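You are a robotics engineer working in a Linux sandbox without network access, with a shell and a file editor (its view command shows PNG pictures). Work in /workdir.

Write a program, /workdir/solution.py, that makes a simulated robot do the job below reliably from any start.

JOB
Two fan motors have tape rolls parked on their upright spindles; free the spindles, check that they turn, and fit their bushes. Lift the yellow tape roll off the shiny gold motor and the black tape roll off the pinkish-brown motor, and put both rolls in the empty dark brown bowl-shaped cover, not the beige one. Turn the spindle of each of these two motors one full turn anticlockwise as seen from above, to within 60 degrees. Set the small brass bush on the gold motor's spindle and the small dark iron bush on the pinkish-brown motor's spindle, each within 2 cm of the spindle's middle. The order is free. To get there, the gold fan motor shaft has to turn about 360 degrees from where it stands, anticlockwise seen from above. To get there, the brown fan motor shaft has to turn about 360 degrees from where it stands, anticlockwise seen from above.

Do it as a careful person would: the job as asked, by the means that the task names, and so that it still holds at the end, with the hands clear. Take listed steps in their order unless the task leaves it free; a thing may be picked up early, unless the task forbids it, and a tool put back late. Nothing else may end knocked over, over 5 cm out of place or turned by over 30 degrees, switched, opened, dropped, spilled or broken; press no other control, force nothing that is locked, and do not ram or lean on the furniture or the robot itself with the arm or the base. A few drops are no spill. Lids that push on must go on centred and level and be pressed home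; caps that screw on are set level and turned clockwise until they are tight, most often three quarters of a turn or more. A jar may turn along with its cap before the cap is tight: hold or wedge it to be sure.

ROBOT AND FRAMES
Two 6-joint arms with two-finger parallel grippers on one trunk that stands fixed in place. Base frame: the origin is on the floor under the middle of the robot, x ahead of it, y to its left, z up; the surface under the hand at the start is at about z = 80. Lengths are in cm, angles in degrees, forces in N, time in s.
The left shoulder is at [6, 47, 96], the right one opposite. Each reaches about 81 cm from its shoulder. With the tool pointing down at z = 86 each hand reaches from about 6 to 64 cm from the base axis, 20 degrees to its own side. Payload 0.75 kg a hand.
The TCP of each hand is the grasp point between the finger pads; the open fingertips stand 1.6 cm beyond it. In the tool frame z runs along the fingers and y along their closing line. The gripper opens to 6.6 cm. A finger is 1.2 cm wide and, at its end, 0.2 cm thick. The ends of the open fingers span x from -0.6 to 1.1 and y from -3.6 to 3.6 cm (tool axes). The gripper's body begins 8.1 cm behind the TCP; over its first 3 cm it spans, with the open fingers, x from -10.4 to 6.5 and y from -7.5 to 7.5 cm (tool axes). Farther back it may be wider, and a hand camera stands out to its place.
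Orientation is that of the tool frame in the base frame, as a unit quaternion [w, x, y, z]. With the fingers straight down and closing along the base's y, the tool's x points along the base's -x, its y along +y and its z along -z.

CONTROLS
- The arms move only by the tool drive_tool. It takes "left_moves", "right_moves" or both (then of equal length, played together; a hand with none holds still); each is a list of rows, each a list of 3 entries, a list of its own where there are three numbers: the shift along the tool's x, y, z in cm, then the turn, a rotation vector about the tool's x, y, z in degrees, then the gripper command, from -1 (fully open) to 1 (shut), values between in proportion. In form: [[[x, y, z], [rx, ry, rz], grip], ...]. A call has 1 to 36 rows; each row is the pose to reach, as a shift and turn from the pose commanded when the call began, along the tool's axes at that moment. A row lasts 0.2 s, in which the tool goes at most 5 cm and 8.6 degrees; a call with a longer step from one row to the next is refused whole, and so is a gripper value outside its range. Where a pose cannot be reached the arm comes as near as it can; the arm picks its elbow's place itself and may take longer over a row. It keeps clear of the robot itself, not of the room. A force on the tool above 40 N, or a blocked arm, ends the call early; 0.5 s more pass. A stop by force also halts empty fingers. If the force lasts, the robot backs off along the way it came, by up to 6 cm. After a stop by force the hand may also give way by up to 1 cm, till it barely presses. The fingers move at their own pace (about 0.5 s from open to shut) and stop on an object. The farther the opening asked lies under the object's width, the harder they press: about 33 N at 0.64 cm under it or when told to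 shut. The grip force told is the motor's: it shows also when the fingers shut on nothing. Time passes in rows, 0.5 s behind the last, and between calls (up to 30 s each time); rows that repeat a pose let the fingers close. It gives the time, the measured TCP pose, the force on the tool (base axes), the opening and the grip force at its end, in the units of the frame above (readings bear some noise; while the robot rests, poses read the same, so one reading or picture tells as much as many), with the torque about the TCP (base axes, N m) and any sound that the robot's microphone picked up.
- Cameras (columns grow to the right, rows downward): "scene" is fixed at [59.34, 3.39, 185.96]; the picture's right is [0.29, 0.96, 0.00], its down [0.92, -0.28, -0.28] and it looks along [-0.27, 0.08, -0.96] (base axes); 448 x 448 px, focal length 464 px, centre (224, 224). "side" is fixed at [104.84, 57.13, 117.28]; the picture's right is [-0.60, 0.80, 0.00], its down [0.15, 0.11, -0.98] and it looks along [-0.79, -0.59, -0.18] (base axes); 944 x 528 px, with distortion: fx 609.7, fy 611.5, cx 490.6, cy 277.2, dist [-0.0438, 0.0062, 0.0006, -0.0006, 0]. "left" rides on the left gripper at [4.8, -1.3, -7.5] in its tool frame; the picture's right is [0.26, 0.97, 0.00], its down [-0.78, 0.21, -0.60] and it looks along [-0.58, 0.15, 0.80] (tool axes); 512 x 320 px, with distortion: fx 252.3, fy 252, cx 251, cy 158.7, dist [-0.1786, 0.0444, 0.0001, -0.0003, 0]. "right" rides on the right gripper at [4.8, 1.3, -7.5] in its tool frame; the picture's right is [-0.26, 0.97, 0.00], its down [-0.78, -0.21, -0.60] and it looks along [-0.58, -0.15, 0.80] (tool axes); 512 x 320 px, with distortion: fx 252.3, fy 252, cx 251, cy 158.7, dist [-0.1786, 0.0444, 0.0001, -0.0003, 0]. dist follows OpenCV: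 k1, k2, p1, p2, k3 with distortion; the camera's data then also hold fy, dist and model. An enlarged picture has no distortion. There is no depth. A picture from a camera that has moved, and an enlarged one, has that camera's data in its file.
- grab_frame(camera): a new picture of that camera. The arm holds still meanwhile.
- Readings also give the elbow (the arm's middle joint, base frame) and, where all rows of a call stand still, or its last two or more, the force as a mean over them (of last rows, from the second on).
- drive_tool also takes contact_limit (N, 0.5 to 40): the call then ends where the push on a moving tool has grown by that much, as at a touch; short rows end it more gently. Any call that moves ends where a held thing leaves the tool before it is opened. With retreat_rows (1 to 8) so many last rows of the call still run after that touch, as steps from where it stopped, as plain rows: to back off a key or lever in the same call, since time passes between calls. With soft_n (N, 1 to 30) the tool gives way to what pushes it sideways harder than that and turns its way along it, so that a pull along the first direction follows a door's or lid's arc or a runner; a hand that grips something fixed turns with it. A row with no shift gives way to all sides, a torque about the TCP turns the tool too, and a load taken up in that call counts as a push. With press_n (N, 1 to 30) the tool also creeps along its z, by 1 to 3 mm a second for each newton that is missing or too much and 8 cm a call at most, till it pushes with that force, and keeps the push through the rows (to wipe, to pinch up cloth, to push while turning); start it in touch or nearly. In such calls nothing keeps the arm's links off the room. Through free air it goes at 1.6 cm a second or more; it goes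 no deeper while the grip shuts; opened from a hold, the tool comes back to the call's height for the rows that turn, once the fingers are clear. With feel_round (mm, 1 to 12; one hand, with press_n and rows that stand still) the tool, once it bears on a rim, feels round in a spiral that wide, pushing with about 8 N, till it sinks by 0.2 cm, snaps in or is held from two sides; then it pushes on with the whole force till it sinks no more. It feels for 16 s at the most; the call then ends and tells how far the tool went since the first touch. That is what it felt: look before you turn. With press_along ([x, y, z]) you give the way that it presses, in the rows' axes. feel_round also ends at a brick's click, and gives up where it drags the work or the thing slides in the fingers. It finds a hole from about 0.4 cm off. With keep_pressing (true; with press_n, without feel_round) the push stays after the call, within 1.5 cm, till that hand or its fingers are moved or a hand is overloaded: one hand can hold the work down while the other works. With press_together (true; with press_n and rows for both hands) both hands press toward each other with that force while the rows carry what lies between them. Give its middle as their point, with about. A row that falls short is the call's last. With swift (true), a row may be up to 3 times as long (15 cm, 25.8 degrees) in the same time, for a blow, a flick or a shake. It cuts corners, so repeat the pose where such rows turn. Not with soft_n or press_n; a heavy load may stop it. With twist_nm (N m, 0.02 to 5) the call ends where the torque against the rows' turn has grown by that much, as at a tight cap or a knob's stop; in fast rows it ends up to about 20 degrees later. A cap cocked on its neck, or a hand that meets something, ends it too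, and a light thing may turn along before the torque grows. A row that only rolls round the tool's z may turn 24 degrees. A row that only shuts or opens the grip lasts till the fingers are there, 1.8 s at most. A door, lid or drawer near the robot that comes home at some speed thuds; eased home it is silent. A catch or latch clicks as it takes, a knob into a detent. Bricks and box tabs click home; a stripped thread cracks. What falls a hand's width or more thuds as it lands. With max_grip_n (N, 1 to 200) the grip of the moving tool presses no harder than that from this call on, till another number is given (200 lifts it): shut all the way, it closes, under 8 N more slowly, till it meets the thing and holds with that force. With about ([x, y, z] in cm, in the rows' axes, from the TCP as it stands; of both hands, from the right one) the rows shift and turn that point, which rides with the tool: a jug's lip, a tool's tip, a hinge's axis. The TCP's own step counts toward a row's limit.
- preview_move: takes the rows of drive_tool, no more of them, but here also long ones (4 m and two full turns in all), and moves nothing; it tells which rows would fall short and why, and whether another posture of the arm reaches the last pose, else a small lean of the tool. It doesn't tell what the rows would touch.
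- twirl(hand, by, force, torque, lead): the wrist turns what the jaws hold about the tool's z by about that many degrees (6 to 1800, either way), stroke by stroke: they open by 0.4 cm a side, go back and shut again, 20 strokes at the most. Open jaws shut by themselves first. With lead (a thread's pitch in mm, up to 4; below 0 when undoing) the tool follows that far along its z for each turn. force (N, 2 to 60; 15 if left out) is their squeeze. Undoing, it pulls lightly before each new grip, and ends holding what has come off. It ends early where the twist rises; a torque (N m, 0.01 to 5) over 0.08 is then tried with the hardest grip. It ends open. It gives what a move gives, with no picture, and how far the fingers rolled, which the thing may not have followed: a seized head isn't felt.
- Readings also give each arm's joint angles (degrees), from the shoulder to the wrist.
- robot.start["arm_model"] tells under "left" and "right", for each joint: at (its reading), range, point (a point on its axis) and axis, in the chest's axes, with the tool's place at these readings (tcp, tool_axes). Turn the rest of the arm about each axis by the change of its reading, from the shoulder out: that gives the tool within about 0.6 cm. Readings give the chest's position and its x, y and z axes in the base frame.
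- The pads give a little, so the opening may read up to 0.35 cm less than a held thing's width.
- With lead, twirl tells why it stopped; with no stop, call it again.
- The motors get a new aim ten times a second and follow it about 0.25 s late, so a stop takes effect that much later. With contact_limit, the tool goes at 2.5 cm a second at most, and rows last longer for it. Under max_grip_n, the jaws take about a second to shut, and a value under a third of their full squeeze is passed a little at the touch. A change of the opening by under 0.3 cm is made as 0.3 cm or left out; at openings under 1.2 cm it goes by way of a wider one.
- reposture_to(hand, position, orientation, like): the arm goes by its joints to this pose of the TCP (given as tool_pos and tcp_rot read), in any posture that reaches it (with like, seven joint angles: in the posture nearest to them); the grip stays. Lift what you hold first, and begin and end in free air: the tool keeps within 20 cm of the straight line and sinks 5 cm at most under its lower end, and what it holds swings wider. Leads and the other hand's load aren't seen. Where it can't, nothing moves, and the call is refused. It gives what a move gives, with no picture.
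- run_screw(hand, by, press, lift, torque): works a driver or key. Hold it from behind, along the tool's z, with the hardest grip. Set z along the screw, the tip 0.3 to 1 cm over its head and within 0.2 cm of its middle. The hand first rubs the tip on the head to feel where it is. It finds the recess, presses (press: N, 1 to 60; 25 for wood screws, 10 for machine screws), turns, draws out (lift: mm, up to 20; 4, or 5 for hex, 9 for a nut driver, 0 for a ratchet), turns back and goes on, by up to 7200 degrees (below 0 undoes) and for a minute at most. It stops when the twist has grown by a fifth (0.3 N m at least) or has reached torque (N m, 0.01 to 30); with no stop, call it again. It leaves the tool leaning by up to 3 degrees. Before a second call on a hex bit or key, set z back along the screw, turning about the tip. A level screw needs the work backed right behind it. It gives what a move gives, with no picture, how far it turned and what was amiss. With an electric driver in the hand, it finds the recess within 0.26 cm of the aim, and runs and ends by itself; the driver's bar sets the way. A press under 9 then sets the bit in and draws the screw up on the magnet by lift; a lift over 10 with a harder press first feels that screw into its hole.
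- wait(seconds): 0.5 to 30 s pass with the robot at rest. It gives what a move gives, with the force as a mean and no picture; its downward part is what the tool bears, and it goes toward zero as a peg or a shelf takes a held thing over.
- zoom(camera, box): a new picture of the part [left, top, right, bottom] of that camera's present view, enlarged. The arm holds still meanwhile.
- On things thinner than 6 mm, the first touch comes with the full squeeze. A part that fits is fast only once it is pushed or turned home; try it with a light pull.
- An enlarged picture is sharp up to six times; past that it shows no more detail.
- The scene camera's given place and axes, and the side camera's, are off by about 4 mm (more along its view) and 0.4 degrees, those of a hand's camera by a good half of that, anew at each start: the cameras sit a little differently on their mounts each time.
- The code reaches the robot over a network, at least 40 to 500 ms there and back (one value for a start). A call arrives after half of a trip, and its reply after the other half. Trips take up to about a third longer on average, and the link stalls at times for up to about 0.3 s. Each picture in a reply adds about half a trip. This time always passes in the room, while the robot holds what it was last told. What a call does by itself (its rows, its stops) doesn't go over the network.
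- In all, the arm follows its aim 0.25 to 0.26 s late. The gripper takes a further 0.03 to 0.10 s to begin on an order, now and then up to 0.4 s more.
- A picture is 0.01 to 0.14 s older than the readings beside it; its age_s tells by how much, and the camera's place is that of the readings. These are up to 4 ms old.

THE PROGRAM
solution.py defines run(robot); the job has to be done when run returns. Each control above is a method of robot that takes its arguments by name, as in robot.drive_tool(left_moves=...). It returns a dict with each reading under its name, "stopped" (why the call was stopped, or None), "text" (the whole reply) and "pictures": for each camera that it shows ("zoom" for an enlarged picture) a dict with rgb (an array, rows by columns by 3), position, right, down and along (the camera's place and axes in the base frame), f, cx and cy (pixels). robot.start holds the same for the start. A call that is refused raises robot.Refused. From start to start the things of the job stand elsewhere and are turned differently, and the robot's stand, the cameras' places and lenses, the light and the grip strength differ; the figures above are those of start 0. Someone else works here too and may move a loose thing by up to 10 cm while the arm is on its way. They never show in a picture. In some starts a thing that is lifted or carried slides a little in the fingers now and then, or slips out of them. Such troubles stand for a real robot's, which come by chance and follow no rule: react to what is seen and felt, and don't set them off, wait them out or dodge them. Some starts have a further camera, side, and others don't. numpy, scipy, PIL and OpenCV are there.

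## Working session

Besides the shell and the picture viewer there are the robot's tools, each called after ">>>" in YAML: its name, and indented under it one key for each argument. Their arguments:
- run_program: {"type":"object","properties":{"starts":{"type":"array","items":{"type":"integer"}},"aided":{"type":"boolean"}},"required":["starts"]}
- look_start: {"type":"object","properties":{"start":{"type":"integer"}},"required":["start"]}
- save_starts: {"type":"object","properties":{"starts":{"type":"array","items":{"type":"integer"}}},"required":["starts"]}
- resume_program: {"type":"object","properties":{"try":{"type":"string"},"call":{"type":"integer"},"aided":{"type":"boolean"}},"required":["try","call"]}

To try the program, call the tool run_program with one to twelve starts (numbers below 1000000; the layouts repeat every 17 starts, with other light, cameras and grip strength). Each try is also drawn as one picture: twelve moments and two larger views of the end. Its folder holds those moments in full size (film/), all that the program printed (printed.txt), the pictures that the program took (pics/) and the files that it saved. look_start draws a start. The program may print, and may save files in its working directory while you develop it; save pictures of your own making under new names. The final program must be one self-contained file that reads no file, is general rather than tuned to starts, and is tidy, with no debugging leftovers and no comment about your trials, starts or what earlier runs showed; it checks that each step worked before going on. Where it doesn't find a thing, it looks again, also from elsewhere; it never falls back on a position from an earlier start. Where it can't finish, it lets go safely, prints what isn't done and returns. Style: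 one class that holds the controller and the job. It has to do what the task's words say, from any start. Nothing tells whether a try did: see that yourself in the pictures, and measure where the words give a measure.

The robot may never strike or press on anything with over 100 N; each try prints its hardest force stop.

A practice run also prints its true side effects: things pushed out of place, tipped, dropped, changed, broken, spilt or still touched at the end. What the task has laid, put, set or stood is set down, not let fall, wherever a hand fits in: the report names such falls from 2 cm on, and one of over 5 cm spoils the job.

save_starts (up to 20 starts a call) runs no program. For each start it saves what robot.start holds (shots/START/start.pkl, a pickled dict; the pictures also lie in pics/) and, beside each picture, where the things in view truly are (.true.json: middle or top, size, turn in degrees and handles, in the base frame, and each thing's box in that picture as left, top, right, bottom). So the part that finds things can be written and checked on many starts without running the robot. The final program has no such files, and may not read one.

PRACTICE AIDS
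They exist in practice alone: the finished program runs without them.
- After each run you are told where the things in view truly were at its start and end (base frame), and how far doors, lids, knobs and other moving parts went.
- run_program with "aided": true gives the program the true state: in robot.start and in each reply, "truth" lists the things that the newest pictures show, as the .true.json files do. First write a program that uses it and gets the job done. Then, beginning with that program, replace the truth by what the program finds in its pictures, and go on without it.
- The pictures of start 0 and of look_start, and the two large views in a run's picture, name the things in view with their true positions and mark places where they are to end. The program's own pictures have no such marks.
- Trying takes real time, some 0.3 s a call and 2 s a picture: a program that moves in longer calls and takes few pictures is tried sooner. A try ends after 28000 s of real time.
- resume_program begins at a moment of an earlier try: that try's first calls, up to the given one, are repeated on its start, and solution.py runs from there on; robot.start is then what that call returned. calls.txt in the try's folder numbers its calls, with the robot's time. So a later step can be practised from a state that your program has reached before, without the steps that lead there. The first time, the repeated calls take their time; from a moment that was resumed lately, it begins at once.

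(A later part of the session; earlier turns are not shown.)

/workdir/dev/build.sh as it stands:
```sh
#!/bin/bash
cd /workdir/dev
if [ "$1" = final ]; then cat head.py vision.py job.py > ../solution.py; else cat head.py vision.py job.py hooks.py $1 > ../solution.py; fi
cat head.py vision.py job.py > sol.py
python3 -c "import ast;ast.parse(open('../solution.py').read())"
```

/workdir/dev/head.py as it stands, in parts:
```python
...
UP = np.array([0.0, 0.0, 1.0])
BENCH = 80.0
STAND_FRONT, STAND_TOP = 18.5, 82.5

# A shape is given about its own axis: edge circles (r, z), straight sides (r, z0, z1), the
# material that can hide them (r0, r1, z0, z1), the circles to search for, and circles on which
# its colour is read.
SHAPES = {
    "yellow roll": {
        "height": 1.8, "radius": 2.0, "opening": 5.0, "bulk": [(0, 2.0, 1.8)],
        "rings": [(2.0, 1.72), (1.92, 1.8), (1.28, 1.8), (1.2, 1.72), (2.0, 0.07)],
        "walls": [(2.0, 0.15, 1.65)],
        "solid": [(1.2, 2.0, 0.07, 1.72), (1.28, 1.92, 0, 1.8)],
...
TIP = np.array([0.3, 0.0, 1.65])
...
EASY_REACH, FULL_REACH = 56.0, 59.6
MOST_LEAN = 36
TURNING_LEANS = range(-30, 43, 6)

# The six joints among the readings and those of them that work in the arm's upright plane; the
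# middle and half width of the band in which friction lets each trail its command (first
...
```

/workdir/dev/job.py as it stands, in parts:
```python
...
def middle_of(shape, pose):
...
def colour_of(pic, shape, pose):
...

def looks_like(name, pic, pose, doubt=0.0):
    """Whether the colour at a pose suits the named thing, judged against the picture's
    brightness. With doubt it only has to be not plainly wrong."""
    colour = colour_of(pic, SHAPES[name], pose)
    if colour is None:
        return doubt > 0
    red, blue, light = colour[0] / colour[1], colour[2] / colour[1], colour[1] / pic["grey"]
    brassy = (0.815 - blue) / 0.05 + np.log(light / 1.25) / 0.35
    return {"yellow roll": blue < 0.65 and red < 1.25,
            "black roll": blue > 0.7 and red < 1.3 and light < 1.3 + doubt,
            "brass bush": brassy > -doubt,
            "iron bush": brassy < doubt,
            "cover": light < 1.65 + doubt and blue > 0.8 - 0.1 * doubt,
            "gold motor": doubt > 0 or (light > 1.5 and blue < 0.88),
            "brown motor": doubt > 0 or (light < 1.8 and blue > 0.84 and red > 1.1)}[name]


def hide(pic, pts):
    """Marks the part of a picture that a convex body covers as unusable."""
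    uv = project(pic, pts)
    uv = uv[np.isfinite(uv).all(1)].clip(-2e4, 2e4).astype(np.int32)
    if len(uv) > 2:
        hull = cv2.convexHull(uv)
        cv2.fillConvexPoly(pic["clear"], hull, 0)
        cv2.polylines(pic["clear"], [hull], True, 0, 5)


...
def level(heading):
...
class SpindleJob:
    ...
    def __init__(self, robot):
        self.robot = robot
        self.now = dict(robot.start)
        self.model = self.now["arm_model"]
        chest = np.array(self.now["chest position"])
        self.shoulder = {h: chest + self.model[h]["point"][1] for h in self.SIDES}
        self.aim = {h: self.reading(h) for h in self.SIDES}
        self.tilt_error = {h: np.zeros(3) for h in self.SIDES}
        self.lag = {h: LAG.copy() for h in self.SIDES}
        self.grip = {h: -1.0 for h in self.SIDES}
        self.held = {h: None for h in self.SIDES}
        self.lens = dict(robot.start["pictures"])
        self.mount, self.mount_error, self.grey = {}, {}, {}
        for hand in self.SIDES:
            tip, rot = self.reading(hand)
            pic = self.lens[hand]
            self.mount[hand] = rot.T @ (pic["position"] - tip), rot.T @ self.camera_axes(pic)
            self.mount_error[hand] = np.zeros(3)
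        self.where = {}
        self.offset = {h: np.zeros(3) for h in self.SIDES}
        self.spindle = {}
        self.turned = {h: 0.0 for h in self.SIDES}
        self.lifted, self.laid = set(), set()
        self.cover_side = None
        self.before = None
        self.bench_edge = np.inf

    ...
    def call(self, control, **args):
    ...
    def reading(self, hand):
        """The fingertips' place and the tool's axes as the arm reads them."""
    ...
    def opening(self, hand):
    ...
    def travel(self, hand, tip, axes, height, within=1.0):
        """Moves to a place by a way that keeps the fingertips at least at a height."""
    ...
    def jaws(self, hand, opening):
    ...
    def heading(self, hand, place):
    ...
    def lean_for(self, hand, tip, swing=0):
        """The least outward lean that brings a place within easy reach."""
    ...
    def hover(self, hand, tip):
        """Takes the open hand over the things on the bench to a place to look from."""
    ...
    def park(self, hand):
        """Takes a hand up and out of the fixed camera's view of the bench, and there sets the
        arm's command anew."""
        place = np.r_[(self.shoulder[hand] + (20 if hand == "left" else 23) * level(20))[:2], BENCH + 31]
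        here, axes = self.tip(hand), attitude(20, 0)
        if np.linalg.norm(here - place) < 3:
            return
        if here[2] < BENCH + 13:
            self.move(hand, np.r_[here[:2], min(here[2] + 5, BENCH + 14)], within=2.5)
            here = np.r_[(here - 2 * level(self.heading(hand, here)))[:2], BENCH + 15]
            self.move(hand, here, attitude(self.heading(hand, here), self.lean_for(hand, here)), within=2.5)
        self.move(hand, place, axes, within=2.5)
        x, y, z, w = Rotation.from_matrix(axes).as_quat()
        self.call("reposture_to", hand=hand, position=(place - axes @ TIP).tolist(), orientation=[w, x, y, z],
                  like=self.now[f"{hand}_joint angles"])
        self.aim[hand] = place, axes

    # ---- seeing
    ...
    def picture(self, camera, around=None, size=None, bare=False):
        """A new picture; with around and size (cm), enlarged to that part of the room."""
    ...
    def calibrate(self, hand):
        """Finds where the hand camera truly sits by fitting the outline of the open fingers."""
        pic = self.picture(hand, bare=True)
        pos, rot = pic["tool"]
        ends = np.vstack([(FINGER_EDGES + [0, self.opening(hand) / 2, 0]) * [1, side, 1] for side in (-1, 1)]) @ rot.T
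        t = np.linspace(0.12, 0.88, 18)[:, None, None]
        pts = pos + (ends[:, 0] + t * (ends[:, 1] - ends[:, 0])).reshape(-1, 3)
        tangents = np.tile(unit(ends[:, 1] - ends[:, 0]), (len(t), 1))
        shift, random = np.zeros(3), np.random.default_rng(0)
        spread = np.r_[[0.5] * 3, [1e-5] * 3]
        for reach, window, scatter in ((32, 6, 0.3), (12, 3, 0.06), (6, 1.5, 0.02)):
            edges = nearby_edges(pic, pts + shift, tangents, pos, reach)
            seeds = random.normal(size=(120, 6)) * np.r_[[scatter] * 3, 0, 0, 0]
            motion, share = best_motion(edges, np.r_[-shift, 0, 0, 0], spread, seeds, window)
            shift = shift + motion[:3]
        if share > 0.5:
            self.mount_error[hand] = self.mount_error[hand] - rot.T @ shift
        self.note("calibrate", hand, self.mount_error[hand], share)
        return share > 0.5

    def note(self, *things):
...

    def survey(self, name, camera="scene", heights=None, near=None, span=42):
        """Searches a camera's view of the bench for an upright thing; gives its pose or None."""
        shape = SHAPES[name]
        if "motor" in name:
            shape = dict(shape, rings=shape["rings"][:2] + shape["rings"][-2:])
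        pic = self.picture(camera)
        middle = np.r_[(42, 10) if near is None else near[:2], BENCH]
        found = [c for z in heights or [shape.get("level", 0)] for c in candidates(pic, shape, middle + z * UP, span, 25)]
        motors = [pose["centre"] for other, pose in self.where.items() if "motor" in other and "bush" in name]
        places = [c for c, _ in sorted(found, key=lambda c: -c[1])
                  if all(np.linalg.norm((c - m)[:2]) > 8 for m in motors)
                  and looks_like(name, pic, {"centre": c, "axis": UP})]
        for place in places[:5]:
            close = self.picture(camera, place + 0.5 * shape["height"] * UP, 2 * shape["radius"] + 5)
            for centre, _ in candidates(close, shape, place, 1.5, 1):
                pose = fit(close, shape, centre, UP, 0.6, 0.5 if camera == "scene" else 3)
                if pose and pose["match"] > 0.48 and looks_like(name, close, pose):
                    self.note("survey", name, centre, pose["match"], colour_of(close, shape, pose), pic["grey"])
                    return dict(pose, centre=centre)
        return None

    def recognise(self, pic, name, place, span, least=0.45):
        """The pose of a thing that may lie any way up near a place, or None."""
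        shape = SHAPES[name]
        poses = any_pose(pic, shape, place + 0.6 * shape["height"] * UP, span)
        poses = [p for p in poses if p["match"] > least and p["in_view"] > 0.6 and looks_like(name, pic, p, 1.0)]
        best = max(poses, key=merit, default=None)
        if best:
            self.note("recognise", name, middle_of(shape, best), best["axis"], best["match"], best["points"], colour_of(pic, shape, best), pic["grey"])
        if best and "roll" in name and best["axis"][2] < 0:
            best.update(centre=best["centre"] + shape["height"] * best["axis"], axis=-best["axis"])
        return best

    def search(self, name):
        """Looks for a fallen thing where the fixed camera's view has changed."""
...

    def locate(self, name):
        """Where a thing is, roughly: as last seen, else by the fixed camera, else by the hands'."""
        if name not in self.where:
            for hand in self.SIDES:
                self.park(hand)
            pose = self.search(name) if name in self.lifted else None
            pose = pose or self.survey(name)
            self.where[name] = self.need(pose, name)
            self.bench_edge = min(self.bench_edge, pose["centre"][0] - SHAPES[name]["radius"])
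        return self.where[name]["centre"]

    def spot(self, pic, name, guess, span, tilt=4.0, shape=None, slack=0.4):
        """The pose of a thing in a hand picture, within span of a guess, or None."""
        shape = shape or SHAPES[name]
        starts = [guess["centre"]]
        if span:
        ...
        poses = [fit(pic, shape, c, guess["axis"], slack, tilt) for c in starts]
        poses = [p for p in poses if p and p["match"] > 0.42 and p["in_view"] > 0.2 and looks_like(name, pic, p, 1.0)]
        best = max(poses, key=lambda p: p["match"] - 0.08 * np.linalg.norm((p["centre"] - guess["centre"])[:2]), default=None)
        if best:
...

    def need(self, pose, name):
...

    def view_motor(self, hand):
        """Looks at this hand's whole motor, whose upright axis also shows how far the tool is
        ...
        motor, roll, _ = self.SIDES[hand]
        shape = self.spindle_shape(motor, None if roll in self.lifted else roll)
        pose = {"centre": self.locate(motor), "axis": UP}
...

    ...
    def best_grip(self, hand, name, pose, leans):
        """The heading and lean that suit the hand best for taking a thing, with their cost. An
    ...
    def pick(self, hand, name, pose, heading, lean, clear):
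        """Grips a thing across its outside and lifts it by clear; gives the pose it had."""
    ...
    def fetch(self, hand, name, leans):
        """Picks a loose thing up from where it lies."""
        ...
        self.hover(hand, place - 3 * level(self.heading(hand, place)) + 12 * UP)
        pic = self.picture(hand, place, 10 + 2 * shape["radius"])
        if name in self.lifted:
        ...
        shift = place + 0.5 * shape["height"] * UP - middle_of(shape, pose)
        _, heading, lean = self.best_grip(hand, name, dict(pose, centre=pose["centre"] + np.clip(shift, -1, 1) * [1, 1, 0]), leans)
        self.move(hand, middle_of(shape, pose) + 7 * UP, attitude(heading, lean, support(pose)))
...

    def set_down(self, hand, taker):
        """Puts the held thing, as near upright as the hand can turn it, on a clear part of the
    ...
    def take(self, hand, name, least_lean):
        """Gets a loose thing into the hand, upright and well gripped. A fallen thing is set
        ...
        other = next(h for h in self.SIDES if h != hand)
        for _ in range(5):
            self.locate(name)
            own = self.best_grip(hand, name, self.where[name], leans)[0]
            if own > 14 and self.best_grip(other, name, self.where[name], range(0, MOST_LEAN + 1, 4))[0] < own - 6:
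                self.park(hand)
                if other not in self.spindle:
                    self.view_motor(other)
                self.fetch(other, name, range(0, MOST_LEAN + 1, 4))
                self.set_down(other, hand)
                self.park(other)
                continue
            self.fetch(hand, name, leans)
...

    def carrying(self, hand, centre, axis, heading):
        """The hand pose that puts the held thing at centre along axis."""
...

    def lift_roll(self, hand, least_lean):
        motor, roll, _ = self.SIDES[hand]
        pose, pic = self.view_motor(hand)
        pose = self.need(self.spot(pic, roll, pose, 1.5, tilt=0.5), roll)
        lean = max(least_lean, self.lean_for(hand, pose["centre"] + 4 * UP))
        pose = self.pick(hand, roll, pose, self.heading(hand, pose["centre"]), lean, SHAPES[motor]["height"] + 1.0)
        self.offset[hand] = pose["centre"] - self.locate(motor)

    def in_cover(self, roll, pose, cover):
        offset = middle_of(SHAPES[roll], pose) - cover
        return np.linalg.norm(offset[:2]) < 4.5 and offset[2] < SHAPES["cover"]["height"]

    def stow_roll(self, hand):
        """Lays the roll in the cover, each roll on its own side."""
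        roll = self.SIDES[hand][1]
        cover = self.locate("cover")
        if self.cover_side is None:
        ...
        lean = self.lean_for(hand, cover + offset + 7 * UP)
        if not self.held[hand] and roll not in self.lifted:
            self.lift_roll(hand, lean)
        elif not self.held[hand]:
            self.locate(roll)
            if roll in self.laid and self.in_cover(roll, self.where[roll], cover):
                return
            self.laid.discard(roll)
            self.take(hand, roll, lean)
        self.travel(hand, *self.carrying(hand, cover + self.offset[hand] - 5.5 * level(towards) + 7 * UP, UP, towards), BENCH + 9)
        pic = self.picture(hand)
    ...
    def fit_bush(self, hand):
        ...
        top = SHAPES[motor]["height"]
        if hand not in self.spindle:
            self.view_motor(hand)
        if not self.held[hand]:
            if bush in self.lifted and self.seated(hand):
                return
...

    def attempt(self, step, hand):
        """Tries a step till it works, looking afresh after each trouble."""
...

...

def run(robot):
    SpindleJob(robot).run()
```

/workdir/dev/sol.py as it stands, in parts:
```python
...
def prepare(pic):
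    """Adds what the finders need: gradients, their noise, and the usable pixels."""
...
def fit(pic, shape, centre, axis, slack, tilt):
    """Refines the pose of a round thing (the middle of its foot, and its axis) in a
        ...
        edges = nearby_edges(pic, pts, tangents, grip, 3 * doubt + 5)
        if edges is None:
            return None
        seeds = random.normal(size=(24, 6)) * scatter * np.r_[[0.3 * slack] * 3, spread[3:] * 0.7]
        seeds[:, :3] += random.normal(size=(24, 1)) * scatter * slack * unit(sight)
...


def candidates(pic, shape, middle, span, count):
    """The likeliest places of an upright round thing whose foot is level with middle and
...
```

View /tmp/a.png

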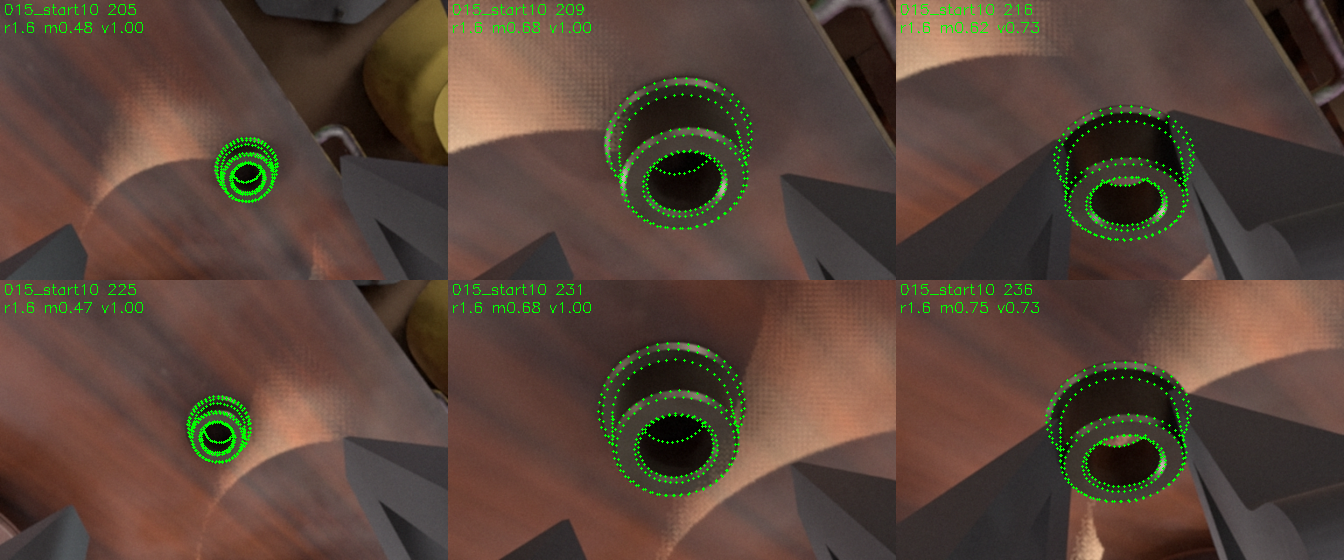

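```bash
cd /workdir && cat > /tmp/ed.py <<'E'
import re
p='dev/job.py';s=open(p).read()
def rep(a,b,n=1):
    global s
    assert s.count(a)>=1,a
    assert n==0 or s.count(a)==n,(a,s.count(a))
    s=s.replace(a,b)
def between(a,b,new):
    global s
    i=s.index(a);j=s.index(b,i);s=s[:i]+new+s[j:]
between('def looks_like','def hide','''def looks_like(name, pic, pose, lenient=False):
    """Whether the colour at a pose suits the named thing, judged against the picture's
    brightness. If lenient, it only has to be not plainly wrong."""
    colour = colour_of(pic, SHAPES[name], pose)
    if colour is None:
        return lenient
    red, blue, light = colour[0] / colour[1], colour[2] / colour[1], colour[1] / pic["grey"]
    brassy = (0.815 - blue) / 0.05 + np.log(light / 1.25) / 0.35
    return {"yellow roll": blue < 0.65 and red < 1.25,
            "black roll": blue > 0.7 and red < 1.3 and light < (2.3 if lenient else 1.3),
            "brass bush": brassy > (-1 if lenient else 0.3),
            "iron bush": brassy < (1 if lenient else 0.3),
            "cover": lenient or (light < 1.65 and blue > 0.8),
            "gold motor": lenient or (light > 1.6 and blue < 0.93),
            "brown motor": lenient or (light < 1.75 and blue > 0.82 and red > 1.07)}[name]


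''')
rep('looks_like(name, pic, p, 1.0)','looks_like(name, pic, p, lenient=True)',2)
rep('''        self.lifted, self.laid = set(), set()
        self.cover_side = None
        self.before = None
''','''        self.lifted, self.laid, self.freed = set(), set(), set()
        self.cover_side = None
        self.before = prepare(self.lens["scene"])
''')
rep('''        self.call("reposture_to", hand=hand, position=(place - axes @ TIP).tolist(), orientation=[w, x, y, z],
                  like=self.now[f"{hand}_joint angles"])
        self.aim[hand] = place, axes
''','''        reply = self.call("reposture_to", hand=hand, position=(place - axes @ TIP).tolist(),
                          orientation=[w, x, y, z], like=self.now[f"{hand}_joint angles"])
        self.aim[hand] = self.reading(hand) if reply["stopped"] else (place, axes)

    def stand_back(self):
        for hand in self.SIDES:
            if not self.held[hand] and self.opening(hand) < 3.5:
                self.jaws(hand, 4.0)
            self.park(hand)
''')
rep('''            seeds = random.normal(size=(120, 6))''','''            if edges is None:
                return
            seeds = random.normal(size=(120, 6))''')
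rep('''        return share > 0.5
''','')
between('    def survey','    def recognise','''    def could_stand(self, name, place):
        """Whether a place is on the bench, within a hand's reach and, for a small thing, off the motors."""
        motors = [pose["centre"] for other, pose in self.where.items() if "motor" in other and SHAPES[name]["radius"] < 4]
        return (place[0] > STAND_FRONT and all(np.linalg.norm((place - motor)[:2]) > 8 for motor in motors)
                and any(np.linalg.norm((place - shoulder)[:2]) < FULL_REACH + 12 for shoulder in self.shoulder.values()))

    def survey(self, name, camera):
        """Searches a camera's view of the bench for an upright thing; gives its pose or None."""
        shape, fixed = SHAPES[name], camera == "scene"
        if "motor" in name:
            shape = dict(shape, rings=shape["rings"][:2] + shape["rings"][-2:])
        views = [(self.picture(camera), HALVES.mean(0), 45)]
        if fixed and shape["radius"] < 4:
            views += [(self.picture(camera, middle, 50), middle, 25) for middle in HALVES]
        found = [(score, place) for pic, middle, span in views
                 for place, score in candidates(pic, shape, middle + shape.get("level", 0) * UP, span, 30)
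                 if self.could_stand(name, place) and looks_like(name, pic, {"centre": place, "axis": UP})]
        tried, poses = [], []
        for score, place in sorted(found, key=lambda f: -f[0]):
            if len(tried) == 7 or any(pose["match"] > 0.58 for pose in poses):
                break
            if all(np.linalg.norm(place - other) > 1.5 for other in tried):
                tried.append(place)
                close = self.picture(camera, place + 0.5 * shape["height"] * UP, 2 * shape["radius"] + 4)
                for centre, _ in candidates(close, shape, place, 1.5, 1):
                    pose = fit(close, shape, centre, UP, *((0.6, 0.5) if fixed else (1.5, 3)))
                    self.note("survey", name, camera, score, centre, pose and pose["match"], pose and colour_of(close, shape, pose), close["grey"])
                    if pose and pose["match"] > 0.45 and looks_like(name, close, pose):
                        poses.append({"centre": centre, "axis": UP, "match": pose["match"]})
        return max(poses, key=lambda pose: pose["match"], default=None)

''')
between('    def locate','    def spot','''    def sightings(self, name):
        """Looks for a thing in one way after another: with the fixed camera, then with the hands'."""
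        self.stand_back()
        if name in self.lifted:
            yield self.search(name)
        yield self.survey(name, "scene")
        for inwards in (60, 25):
            for hand, side in (("right", 1), ("left", -1)):
                if not self.held[hand]:
                    self.hover(hand, np.r_[(self.shoulder[hand] + 28 * level(side * inwards))[:2], BENCH + 20])
                    pose = self.survey(name, hand)
                    self.park(hand)
                    yield pose

    def locate(self, name):
        """Where a thing is, roughly: as last seen, or else by a new search."""
        if name not in self.where:
            pose = self.where[name] = self.need(next(filter(None, self.sightings(name)), None), name)
            self.bench_edge = min(self.bench_edge, pose["centre"][0] - SHAPES[name]["radius"])
        return self.where[name]["centre"]

''')
rep('tilt=4.0, shape=None, slack=0.4):','tilt=4.0, shape=None, slack=0.4, least=0.42):')
rep('p["match"] > 0.42 and','p["match"] > least and')
rep('''    def view_motor(self, hand):''','''    def view_motor(self, hand, loaded=False):''')
rep('None if roll in self.lifted else roll)','roll if loaded else None)')
between('''        pic = self.picture(hand, place, 10 + 2 * shape["radius"])''','''        _, heading, lean = self.best_grip(hand, name, dict(pose''','''        pose = rough
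        for span, least in ((4, 0.3), (1, 0.45)):
            foot = middle_of(shape, pose) - 0.5 * shape["height"] * UP
            pic = self.picture(hand, middle_of(shape, pose), 2 * shape["radius"] + 2.5 * span)
            if name in self.lifted:
                pose = self.need(self.recognise(pic, name, foot, span, least), name)
            else:
                pose = self.need(self.spot(pic, name, pose, span, tilt=2, least=least), name)
        shift = middle_of(shape, rough) - middle_of(shape, pose)
''')
rep('''        for _ in range(5):
            self.locate(name)
            own =''','''        for _ in range(6):
            if self.held[other]:
                self.set_down(other, hand)
                self.park(other)
            self.locate(name)
            own =''')
rep('''                    self.view_motor(other)
                self.fetch(other, name, range(0, MOST_LEAN + 1, 4))
                self.set_down(other, hand)
                self.park(other)
''','''                    self.view_motor(other, loaded=True)
                self.fetch(other, name, range(0, MOST_LEAN + 1, 4))
''')
rep('if own > 14 and','if own > CRAMPED and')
between('    def lift_roll','    def in_cover','''    def lift_roll(self, hand, least_lean):
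        """Takes the roll off its spindle. Tells whether it was there: one that has slipped may not be."""
        motor, roll, _ = self.SIDES[hand]
        spindle, pic = self.view_motor(hand, loaded=True)
        pose = self.spot(pic, roll, spindle, 1.5, tilt=0.5)
        if pose is None and roll in self.lifted:
            return False
        self.need(pose, roll)
        self.freed.discard(hand)
        self.offset[hand] = spindle["centre"] - self.locate(motor)
        lean = max(least_lean, self.lean_for(hand, pose["centre"] + 4 * UP))
        pose = self.pick(hand, roll, pose, self.heading(hand, pose["centre"]), lean, SHAPES[motor]["height"] + 1.0)
        self.offset[hand] = pose["centre"] - self.locate(motor)
        return True

''')
between('''        if not self.held[hand] and roll not in self.lifted:''','''        self.travel(hand, *self.carrying(hand, cover + self.offset''','''        if not self.held[hand] and (roll in self.laid or not self.lift_roll(hand, lean)):
            self.freed.add(hand)
            self.locate(roll)
            if not self.in_cover(roll, self.where[roll], cover):
                self.laid.discard(roll)
            elif roll in self.laid or self.best_grip(hand, roll, self.where[roll], [lean])[0] > CRAMPED:
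                return
            else:
                self.laid.add(roll)
            self.take(hand, roll, lean)
        self.freed.add(hand)
''')
rep('''        if hand not in self.spindle:
            self.view_motor(hand)
        if not self.held[hand]:
            if bush''','''        if not self.held[hand]:
            if hand not in self.spindle:
                self.view_motor(hand)
            if bush''')
between('    def attempt','def run(robot)','''    def look_round(self):
        for name in ("gold motor", "brown motor", "cover", "brass bush", "iron bush"):
            self.locate(name)

    def let_go(self):
        for hand in self.SIDES:
            if self.held[hand]:
                self.set_down(hand, hand)
                self.park(hand)

    def attempt(self, step, *args):
        """Tries a step till it works, standing back to look afresh after each trouble."""
        for tries in range(TRIES):
            try:
                self.stand_back()
                if not tries:
                    self.before = self.picture("scene")
                step(*args)
                return True
            except (RuntimeError, ValueError, self.robot.Refused) as trouble:
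                print(f"Trouble: {trouble}.")
                self.note("TROUBLE", trouble)
        return False

    def run(self):
        self.attempt(self.look_round)
        for hand, (motor, roll, bush) in self.SIDES.items():
            for step, goal in ((self.stow_roll, f"putting the {roll} in the cover"),
                               (self.turn_spindle, f"turning the {motor}'s spindle"),
                               (self.fit_bush, f"fitting the {bush}")):
                ready = (step == self.stow_roll or hand in self.freed) and not any(self.held.values())
                if not (ready and self.attempt(step, hand)):
                    print(f"Not done: {goal}.")
                    self.attempt(self.let_go)
        self.attempt(self.let_go)


''')
open(p,'w').write(s)
p='dev/head.py';s=open(p).read()
rep('''STAND_FRONT, STAND_TOP = 18.5, 82.5
''','''STAND_FRONT, STAND_TOP = 18.5, 82.5
HALVES = np.array([[38.0, -14.0, BENCH], [38.0, 24.0, BENCH]])
TRIES = 6
''')
rep('''TURNING_LEANS = range(-30, 43, 6)
''','''TURNING_LEANS = range(-30, 43, 6)
CRAMPED = 14
''')
open(p,'w').write(s)
E
python3 /tmp/ed.py && dev/build.sh && grep -n "self.offset" dev/job.py
```

```text
141:        self.offset = {h: np.zeros(3) for h in self.SIDES}
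715:        self.offset[hand] = spindle["centre"] - self.locate(motor)
718:        self.offset[hand] = pose["centre"] - self.locate(motor)
747:        self.travel(hand, *self.carrying(hand, cover + self.offset[hand] - 5.5 * level(towards) + 7 * UP, UP, towards), BENCH + 9)
750:        cover = {"centre": cover + self.offset[hand], "axis": UP}
```

>>> run_program:
  starts: [9,13,14,15,16,146]
  aided: true

```text
start 9: the program ran to its end; ended at 299 s after 225 calls; force stops 0; side effects: none; picture: runs/019_start9/film.png
truly, at the start (base frame, cm): yellow tape roll middle [58.5, 30.2, 87.3], turned -90.0 degrees; cover top [41.4, 7.7, 80.4], turned -164.0 degrees; insulating tape roll middle [53.0, -12.0, 89.3], turned -90.0 degrees; gold fan motor shaft middle [58.5, 30.2, 87.9], turned to 0.0 degrees (shut 0.0, open 360.0); brown fan motor shaft middle [53.0, -12.0, 89.5], turned to 0.0 degrees (shut 0.0, open 360.0); brass shaft bush middle [37.5, 20.2, 80.7], turned 82.0 degrees; gold fan motor middle [58.5, 30.2, 83.3], turned -70.0 degrees; iron shaft bush middle [30.9, -8.5, 80.7], turned 123.0 degrees; brown fan motor middle [53.0, -12.0, 84.2], turned -90.0 degrees; bottle cap middle [39.7, 64.7, 109.3], turned -30.0 degrees; water bottle middle [39.7, 64.7, 94.9], turned -30.0 degrees; worn ball bearing middle [36.0, 73.5, 80.5], turned 0.0 degrees; worn ball bearing middle [35.0, 80.5, 80.5], turned 30.0 degrees; scorched motor cover middle [41.4, 7.7, 82.2], turned -164.0 degrees; worn ball bearing middle [40.0, 76.5, 80.5], turned -60.0 degrees; pink combination pliers handle middle [36.7, 53.9, 80.7], turned to 5.0 degrees (shut 0.0, open 34.0)
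truly, at the end (base frame, cm): yellow tape roll middle [39.7, 5.3, 82.0], turned 167.0 degrees; cover top [41.4, 7.7, 80.4], turned -164.0 degrees; insulating tape roll middle [42.8, 9.5, 82.4], turned -70.0 degrees; gold fan motor shaft middle [58.6, 30.2, 87.9], turned to 364.6 degrees (shut 0.0, open 360.0); brown fan motor shaft middle [52.8, -12.2, 89.5], turned to 367.6 degrees (shut 0.0, open 360.0); brass shaft bush middle [58.6, 30.2, 87.1], turned 94.0 degrees; gold fan motor middle [58.6, 30.2, 83.3], turned -70.0 degrees; iron shaft bush middle [52.8, -12.2, 89.1], turned 105.0 degrees; brown fan motor middle [52.8, -12.2, 84.2], turned -92.0 degrees; bottle cap middle [39.7, 64.7, 109.3], turned -30.0 degrees; water bottle middle [39.7, 64.7, 94.9], turned -30.0 degrees; pink combination pliers middle [37.8, 50.6, 80.7], turned -19.0 degrees; pink combination pliers handle middle [36.7, 53.9, 80.7], turned to 5.0 degrees (shut 0.0, open 34.0); teal nose pliers handle middle [38.3, 38.8, 81.6], turned to 1.0 degrees (shut 0.0, open 34.0); red nose pliers handle middle [39.6, 41.9, 80.5], turned to 2.0 degrees (shut 0.0, open 34.0); red nose pliers middle [40.5, 39.5, 80.5], turned -15.0 degrees
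truly, parts that move: gold fan motor shaft turns from 0 (shut) to 360 (open) degrees: 0 at the start, 0 to 366.8 on the way, 364.6 at the end; brown fan motor shaft turns from 0 (shut) to 360 (open) degrees: 0 at the start, 0 to 367.6 on the way, 367.6 at the end; pink combination pliers handle turns from 0 (shut) to 34 (open) degrees: 5 at the start, 5 to 5 on the way, 5 at the end; teal nose pliers handle turns from 0 (shut) to 34 (open) degrees: 1 at the start, 1 to 1 on the way, 1 at the end; red nose pliers handle turns from 0 (shut) to 34 (open) degrees: 2 at the start, 2 to 2 on the way, 2 at the end; slate fan motor shaft turns from 0 (shut) to 360 (open) degrees: 0 at the start, 0 to 0 on the way, 0 at the end; capacitor drawer slides from 0 (shut) to 300 (open) mm: 0 at the start, 0 to 0 on the way, 0 at the end; tool drawer slides from 0 (shut) to 300 (open) mm: 0 at the start, 0 to 0 on the way, 0 at the end

start 13: the program ran to its end; ended at 300 s after 217 calls; force stops 0; side effects: none; picture: runs/019_start13/film.png
truly, at the start (base frame, cm): yellow tape roll middle [53.5, 30.2, 87.3], turned -90.0 degrees; cover top [36.8, 6.3, 80.4], turned -4.0 degrees; insulating tape roll middle [48.0, -12.0, 89.3], turned -90.0 degrees; gold fan motor shaft middle [53.5, 30.2, 87.9], turned to 0.0 degrees (shut 0.0, open 360.0); brown fan motor shaft middle [48.0, -12.0, 89.5], turned to 0.0 degrees (shut 0.0, open 360.0); brass shaft bush middle [24.8, 17.4, 80.7], turned -35.0 degrees; gold fan motor middle [53.5, 30.2, 83.3], turned -70.0 degrees; iron shaft bush middle [25.6, 7.8, 80.7], turned 129.0 degrees; brown fan motor middle [48.0, -12.0, 84.2], turned -90.0 degrees; yellow screwdriver middle [33.5, 27.3, 81.2], turned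 85.0 degrees; scorched motor cover middle [36.8, 6.3, 82.2], turned -4.0 degrees; teal nose pliers middle [35.0, 36.5, 80.8], turned -5.0 degrees; teal nose pliers handle middle [33.3, 38.8, 81.6], turned to 1.0 degrees (shut 0.0, open 34.0); red nose pliers middle [35.5, 39.5, 80.5], turned -15.0 degrees; red nose pliers handle middle [34.6, 41.9, 80.5], turned to 2.0 degrees (shut 0.0, open 34.0); slate fan motor shaft middle [51.8, 50.5, 92.0], turned to 0.0 degrees (shut 0.0, open 360.0)
truly, at the end (base frame, cm): yellow tape roll middle [35.3, 3.7, 82.0], turned 162.0 degrees; cover top [36.8, 6.3, 80.4], turned -4.0 degrees; insulating tape roll middle [37.7, 8.2, 82.3], turned -70.0 degrees; gold fan motor shaft middle [53.6, 30.2, 87.9], turned to 380.4 degrees (shut 0.0, open 360.0); brown fan motor shaft middle [47.9, -12.1, 89.5], turned to 368.7 degrees (shut 0.0, open 360.0); brass shaft bush middle [53.5, 30.3, 87.1], turned 2.0 degrees; gold fan motor middle [53.6, 30.2, 83.3], turned -70.0 degrees; iron shaft bush middle [48.0, -12.1, 89.1], turned 156.0 degrees; brown fan motor middle [47.9, -12.1, 84.2], turned -90.0 degrees; bottle cap middle [34.7, 64.7, 109.3], turned -30.0 degrees; water bottle middle [34.7, 64.7, 94.9], turned -30.0 degrees; pink combination pliers middle [32.8, 50.6, 80.7], turned -19.0 degrees; pink combination pliers handle middle [31.7, 53.9, 80.7], turned to 5.0 degrees (shut 0.0, open 34.0); slate fan motor shaft middle [51.8, 50.5, 92.0], turned to 0.0 degrees (shut 0.0, open 360.0); teal nose pliers handle middle [33.3, 38.8, 81.6], turned to 1.0 degrees (shut 0.0, open 34.0); red nose pliers handle middle [34.6, 41.9, 80.5], turned to 2.0 degrees (shut 0.0, open 34.0)
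truly, parts that move: gold fan motor shaft turns from 0 (shut) to 360 (open) degrees: 0 at the start, 0 to 380.4 on the way, 380.4 at the end; brown fan motor shaft turns from 0 (shut) to 360 (open) degrees: 0 at the start, 0 to 369.6 on the way, 368.7 at the end; teal nose pliers handle turns from 0 (shut) to 34 (open) degrees: 1 at the start, 1 to 1 on the way, 1 at the end; red nose pliers handle turns from 0 (shut) to 34 (open) degrees: 2 at the start, 2 to 2 on the way, 2 at the end; slate fan motor shaft turns from 0 (shut) to 360 (open) degrees: 0 at the start, 0 to 0 on the way, 0 at the end; pink combination pliers handle turns from 0 (shut) to 34 (open) degrees: 5 at the start, 5 to 5 on the way, 5 at the end; tool drawer slides from 0 (shut) to 300 (open) mm: 0 at the start, 0 to 0 on the way, 0 at the end; capacitor drawer slides from 0 (shut) to 300 (open) mm: 0 at the start, 0 to 0 on the way, 0 at the end

start 14: the program ran to its end; ended at 434 s after 319 calls; force stops 0; side effects: none; picture: runs/019_start14/film.png
truly, at the start (base frame, cm): yellow tape roll middle [53.5, 35.2, 87.3], turned -90.0 degrees; cover top [37.9, 14.5, 80.4], turned -5.0 degrees; insulating tape roll middle [48.0, -7.0, 89.3], turned -90.0 degrees; gold fan motor shaft middle [53.5, 35.2, 87.9], turned to 0.0 degrees (shut 0.0, open 360.0); brown fan motor shaft middle [48.0, -7.0, 89.5], turned to 0.0 degrees (shut 0.0, open 360.0); brass shaft bush middle [21.8, 21.2, 80.7], turned 1.0 degrees; gold fan motor middle [53.5, 35.2, 83.3], turned -70.0 degrees; iron shaft bush middle [28.4, -7.7, 80.7], turned -21.0 degrees; brown fan motor middle [48.0, -7.0, 84.2], turned -90.0 degrees; scorched motor cover middle [37.9, 14.5, 82.2], turned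 -5.0 degrees; yellow screwdriver middle [33.5, 32.3, 81.2], turned 85.0 degrees; teal nose pliers middle [35.0, 41.5, 80.8], turned -5.0 degrees; teal nose pliers handle middle [33.3, 43.8, 81.6], turned to 1.0 degrees (shut 0.0, open 34.0); red nose pliers middle [35.5, 44.5, 80.5], turned -15.0 degrees; red nose pliers handle middle [34.6, 46.9, 80.5], turned to 2.0 degrees (shut 0.0, open 34.0); threading wire middle [59.3, 22.9, 80.5], turned -90.0 degrees
truly, at the end (base frame, cm): yellow tape roll middle [36.5, 12.1, 82.0], turned 171.0 degrees; cover top [37.9, 14.5, 80.4], turned -5.0 degrees; insulating tape roll middle [39.0, 16.5, 82.3], turned -73.0 degrees; gold fan motor shaft middle [53.5, 35.2, 87.9], turned to 371.7 degrees (shut 0.0, open 360.0); brown fan motor shaft middle [47.8, -7.3, 89.5], turned to 369.4 degrees (shut 0.0, open 360.0); brass shaft bush middle [53.5, 35.2, 87.1], turned -39.0 degrees; gold fan motor middle [53.5, 35.2, 83.3], turned -70.0 degrees; iron shaft bush middle [47.8, -7.2, 89.1], turned -114.0 degrees; brown fan motor middle [47.8, -7.3, 84.2], turned -91.0 degrees; bottle cap middle [34.7, 69.7, 109.3], turned -30.0 degrees; water bottle middle [34.7, 69.7, 94.9], turned -30.0 degrees; pink combination pliers middle [32.8, 55.6, 80.7], turned -19.0 degrees; pink combination pliers handle middle [31.7, 58.9, 80.7], turned to 5.0 degrees (shut 0.0, open 34.0); teal nose pliers handle middle [33.3, 43.8, 81.6], turned to 1.0 degrees (shut 0.0, open 34.0); slate fan motor shaft middle [51.8, 55.5, 92.0], turned to 0.0 degrees (shut 0.0, open 360.0); red nose pliers handle middle [34.6, 46.9, 80.5], turned to 2.0 degrees (shut 0.0, open 34.0)
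truly, parts that move: gold fan motor shaft turns from 0 (shut) to 360 (open) degrees: 0 at the start, 0 to 371.7 on the way, 371.7 at the end; brown fan motor shaft turns from 0 (shut) to 360 (open) degrees: 0 at the start, 0 to 372.1 on the way, 369.4 at the end; teal nose pliers handle turns from 0 (shut) to 34 (open) degrees: 1 at the start, 1 to 1 on the way, 1 at the end; red nose pliers handle turns from 0 (shut) to 34 (open) degrees: 2 at the start, 2 to 2 on the way, 2 at the end; pink combination pliers handle turns from 0 (shut) to 34 (open) degrees: 5 at the start, 5 to 5 on the way, 5 at the end; slate fan motor shaft turns from 0 (shut) to 360 (open) degrees: 0 at the start, 0 to 0 on the way, 0 at the end; tool drawer slides from 0 (shut) to 300 (open) mm: 0 at the start, 0 to 0 on the way, 0 at the end; capacitor drawer slides from 0 (shut) to 300 (open) mm: 0 at the start, 0 to 0 on the way, 0 at the end
Trouble: the iron bush is not where it was looked for.
Trouble: the iron bush slipped out of the fingers.

start 15: the program ran to its end; ended at 355 s after 218 calls; force stops 0; side effects: none; picture: runs/019_start15/film.png
truly, at the start (base frame, cm): yellow tape roll middle [58.5, 30.2, 87.3], turned -90.0 degrees; cover top [43.2, 9.0, 80.4], turned 92.0 degrees; insulating tape roll middle [53.0, -12.0, 89.3], turned -90.0 degrees; gold fan motor shaft middle [58.5, 30.2, 87.9], turned to 0.0 degrees (shut 0.0, open 360.0); brown fan motor shaft middle [53.0, -12.0, 89.5], turned to 0.0 degrees (shut 0.0, open 360.0); brass shaft bush middle [29.9, 6.9, 80.7], turned 119.0 degrees; gold fan motor middle [58.5, 30.2, 83.3], turned -70.0 degrees; iron shaft bush middle [28.5, -11.9, 80.7], turned 129.0 degrees; brown fan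 motor middle [53.0, -12.0, 84.2], turned -90.0 degrees; bottle cap middle [39.7, 64.7, 109.3], turned -30.0 degrees; water bottle middle [39.7, 64.7, 94.9], turned -30.0 degrees; worn ball bearing middle [36.0, 73.5, 80.5], turned 0.0 degrees; worn ball bearing middle [35.0, 80.5, 80.5], turned 30.0 degrees; pink combination pliers handle middle [36.7, 53.9, 80.7], turned to 5.0 degrees (shut 0.0, open 34.0); worn ball bearing middle [40.0, 76.5, 80.5], turned -60.0 degrees; scorched motor cover middle [43.2, 9.0, 82.2], turned 92.0 degrees
truly, at the end (base frame, cm): yellow tape roll middle [41.6, 6.5, 82.0], turned 168.0 degrees; cover top [43.2, 9.0, 80.4], turned 92.0 degrees; insulating tape roll middle [44.3, 10.7, 82.3], turned -68.0 degrees; gold fan motor shaft middle [58.5, 30.2, 87.9], turned to 374.8 degrees (shut 0.0, open 360.0); brown fan motor shaft middle [52.9, -12.1, 89.5], turned to 345.7 degrees (shut 0.0, open 360.0); brass shaft bush middle [58.6, 30.2, 87.1], turned 159.0 degrees; gold fan motor middle [58.5, 30.2, 83.3], turned -70.0 degrees; iron shaft bush middle [52.9, -12.1, 89.1], turned 106.0 degrees; brown fan motor middle [52.9, -12.1, 84.2], turned -90.0 degrees; bottle cap middle [39.7, 64.7, 109.3], turned -30.0 degrees; water bottle middle [39.7, 64.7, 94.9], turned -30.0 degrees; pink combination pliers middle [37.8, 50.6, 80.7], turned -19.0 degrees; pink combination pliers handle middle [36.7, 53.9, 80.7], turned to 5.0 degrees (shut 0.0, open 34.0); teal nose pliers handle middle [38.3, 38.8, 81.6], turned to 1.0 degrees (shut 0.0, open 34.0); red nose pliers handle middle [39.6, 41.9, 80.5], turned to 2.0 degrees (shut 0.0, open 34.0); red nose pliers middle [40.5, 39.5, 80.5], turned -15.0 degrees
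truly, parts that move: gold fan motor shaft turns from 0 (shut) to 360 (open) degrees: 0 at the start, 0 to 374.9 on the way, 374.8 at the end; brown fan motor shaft turns from 0 (shut) to 360 (open) degrees: 0 at the start, 0 to 365.2 on the way, 345.7 at the end; pink combination pliers handle turns from 0 (shut) to 34 (open) degrees: 5 at the start, 5 to 5 on the way, 5 at the end; teal nose pliers handle turns from 0 (shut) to 34 (open) degrees: 1 at the start, 1 to 1 on the way, 1 at the end; red nose pliers handle turns from 0 (shut) to 34 (open) degrees: 2 at the start, 2 to 2 on the way, 2 at the end; slate fan motor shaft turns from 0 (shut) to 360 (open) degrees: 0 at the start, 0 to 0 on the way, 0 at the end; capacitor drawer slides from 0 (shut) to 300 (open) mm: 0 at the start, 0 to 0 on the way, 0 at the end; tool drawer slides from 0 (shut) to 300 (open) mm: 0 at the start, 0 to 0 on the way, 0 at the end

start 16: the program ran to its end; ended at 282 s after 225 calls; force stops 0; side effects: none; picture: runs/019_start16/film.png
truly, at the start (base frame, cm): yellow tape roll middle [58.5, 30.2, 87.3], turned -90.0 degrees; cover top [33.1, 7.7, 80.4], turned -165.0 degrees; insulating tape roll middle [53.0, -12.0, 89.3], turned -90.0 degrees; gold fan motor shaft middle [58.5, 30.2, 87.9], turned to 0.0 degrees (shut 0.0, open 360.0); brown fan motor shaft middle [53.0, -12.0, 89.5], turned to 0.0 degrees (shut 0.0, open 360.0); brass shaft bush middle [28.8, 33.6, 80.7], turned 43.0 degrees; gold fan motor middle [58.5, 30.2, 83.3], turned -70.0 degrees; iron shaft bush middle [32.6, -13.0, 80.7], turned -179.0 degrees; brown fan motor middle [53.0, -12.0, 84.2], turned -90.0 degrees; scorched motor cover middle [33.1, 7.7, 82.2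], turned -165.0 degrees; yellow screwdriver middle [38.5, 27.3, 81.2], turned 85.0 degrees; teal nose pliers middle [40.0, 36.5, 80.8], turned -5.0 degrees; teal nose pliers handle middle [38.3, 38.8, 81.6], turned to 1.0 degrees (shut 0.0, open 34.0); red nose pliers middle [40.5, 39.5, 80.5], turned -15.0 degrees; red nose pliers handle middle [39.6, 41.9, 80.5], turned to 2.0 degrees (shut 0.0, open 34.0)
truly, at the end (base frame, cm): yellow tape roll middle [31.4, 5.3, 82.0], turned 178.0 degrees; cover top [33.1, 7.7, 80.4], turned -165.0 degrees; insulating tape roll middle [34.4, 9.5, 82.3], turned -59.0 degrees; gold fan motor shaft middle [58.5, 30.2, 87.9], turned to 363.8 degrees (shut 0.0, open 360.0); brown fan motor shaft middle [52.9, -12.2, 89.5], turned to 361.7 degrees (shut 0.0, open 360.0); brass shaft bush middle [58.5, 30.3, 87.1], turned 46.0 degrees; gold fan motor middle [58.5, 30.2, 83.3], turned -70.0 degrees; iron shaft bush middle [52.9, -12.1, 89.1], turned 166.0 degrees; brown fan motor middle [52.9, -12.2, 84.2], turned -90.0 degrees; bottle cap middle [39.7, 64.7, 109.3], turned -30.0 degrees; water bottle middle [39.7, 64.7, 94.9], turned -30.0 degrees; pink combination pliers middle [37.8, 50.6, 80.7], turned -19.0 degrees; pink combination pliers handle middle [36.7, 53.9, 80.7], turned to 5.0 degrees (shut 0.0, open 34.0); teal nose pliers handle middle [38.3, 38.8, 81.6], turned to 1.0 degrees (shut 0.0, open 34.0); red nose pliers handle middle [39.6, 41.9, 80.5], turned to 2.0 degrees (shut 0.0, open 34.0); red nose pliers middle [40.5, 39.5, 80.5], turned -15.0 degrees
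truly, parts that move: gold fan motor shaft turns from 0 (shut) to 360 (open) degrees: 0 at the start, 0 to 366.9 on the way, 363.8 at the end; brown fan motor shaft turns from 0 (shut) to 360 (open) degrees: 0 at the start, 0 to 362.2 on the way, 361.7 at the end; teal nose pliers handle turns from 0 (shut) to 34 (open) degrees: 1 at the start, 1 to 1 on the way, 1 at the end; red nose pliers handle turns from 0 (shut) to 34 (open) degrees: 2 at the start, 2 to 2 on the way, 2 at the end; pink combination pliers handle turns from 0 (shut) to 34 (open) degrees: 5 at the start, 5 to 5 on the way, 5 at the end; slate fan motor shaft turns from 0 (shut) to 360 (open) degrees: 0 at the start, 0 to 0 on the way, 0 at the end; capacitor drawer slides from 0 (shut) to 300 (open) mm: 0 at the start, 0 to 0 on the way, 0 at the end; tool drawer slides from 0 (shut) to 300 (open) mm: 0 at the start, 0 to 0 on the way, 0 at the end

start 146: the program ran to its end; ended at 333 s after 245 calls; force stops 0; side effects: none; picture: runs/019_start146/film.png
truly, at the start (base frame, cm): yellow tape roll middle [58.5, 30.2, 87.3], turned -90.0 degrees; cover top [42.0, 9.0, 80.4], turned -90.0 degrees; insulating tape roll middle [53.0, -12.0, 89.3], turned -90.0 degrees; gold fan motor shaft middle [58.5, 30.2, 87.9], turned to 0.0 degrees (shut 0.0, open 360.0); brown fan motor shaft middle [53.0, -12.0, 89.5], turned to 0.0 degrees (shut 0.0, open 360.0); brass shaft bush middle [38.6, 21.0, 80.7], turned -104.0 degrees; gold fan motor middle [58.5, 30.2, 83.3], turned -70.0 degrees; iron shaft bush middle [29.2, 1.9, 80.7], turned -61.0 degrees; brown fan motor middle [53.0, -12.0, 84.2], turned -90.0 degrees; bottle cap middle [39.7, 64.7, 109.3], turned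 -30.0 degrees; water bottle middle [39.7, 64.7, 94.9], turned -30.0 degrees; worn ball bearing middle [36.0, 73.5, 80.5], turned 0.0 degrees; worn ball bearing middle [35.0, 80.5, 80.5], turned 30.0 degrees; worn ball bearing middle [40.0, 76.5, 80.5], turned -60.0 degrees; pink combination pliers handle middle [36.7, 53.9, 80.7], turned to 5.0 degrees (shut 0.0, open 34.0); short steel wire middle [31.2, 87.0, 80.2], turned -90.0 degrees
truly, at the end (base frame, cm): yellow tape roll middle [40.3, 6.7, 82.0], turned 161.0 degrees; cover top [42.0, 9.0, 80.4], turned -90.0 degrees; insulating tape roll middle [43.0, 10.9, 82.4], turned -69.0 degrees; gold fan motor shaft middle [58.5, 30.2, 87.9], turned to 370.4 degrees (shut 0.0, open 360.0); brown fan motor shaft middle [53.0, -12.0, 89.5], turned to 381.0 degrees (shut 0.0, open 360.0); brass shaft bush middle [58.5, 30.1, 87.1], turned -84.0 degrees; gold fan motor middle [58.5, 30.2, 83.3], turned -70.0 degrees; iron shaft bush middle [53.0, -12.0, 89.1], turned -89.0 degrees; brown fan motor middle [53.0, -12.0, 84.2], turned -90.0 degrees; bottle cap middle [39.7, 64.7, 109.3], turned -30.0 degrees; water bottle middle [39.7, 64.7, 94.9], turned -30.0 degrees; pink combination pliers middle [37.8, 50.6, 80.7], turned -19.0 degrees; pink combination pliers handle middle [36.7, 53.9, 80.7], turned to 5.0 degrees (shut 0.0, open 34.0); teal nose pliers handle middle [38.3, 38.8, 81.6], turned to 1.0 degrees (shut 0.0, open 34.0); red nose pliers handle middle [39.6, 41.9, 80.5], turned to 2.0 degrees (shut 0.0, open 34.0); red nose pliers middle [40.5, 39.5, 80.5], turned -15.0 degrees
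truly, parts that move: gold fan motor shaft turns from 0 (shut) to 360 (open) degrees: 0 at the start, 0 to 371.4 on the way, 370.4 at the end; brown fan motor shaft turns from 0 (shut) to 360 (open) degrees: 0 at the start, 0 to 381 on the way, 381 at the end; pink combination pliers handle turns from 0 (shut) to 34 (open) degrees: 5 at the start, 5 to 5 on the way, 5 at the end; teal nose pliers handle turns from 0 (shut) to 34 (open) degrees: 1 at the start, 1 to 1 on the way, 1 at the end; red nose pliers handle turns from 0 (shut) to 34 (open) degrees: 2 at the start, 2 to 2 on the way, 2 at the end; slate fan motor shaft turns from 0 (shut) to 360 (open) degrees: 0 at the start, 0 to 0 on the way, 0 at the end; capacitor drawer slides from 0 (shut) to 300 (open) mm: 0 at the start, 0 to 0 on the way, 0 at the end; tool drawer slides from 0 (shut) to 300 (open) mm: 0 at the start, 0 to 0 on the way, 0 at the end
```

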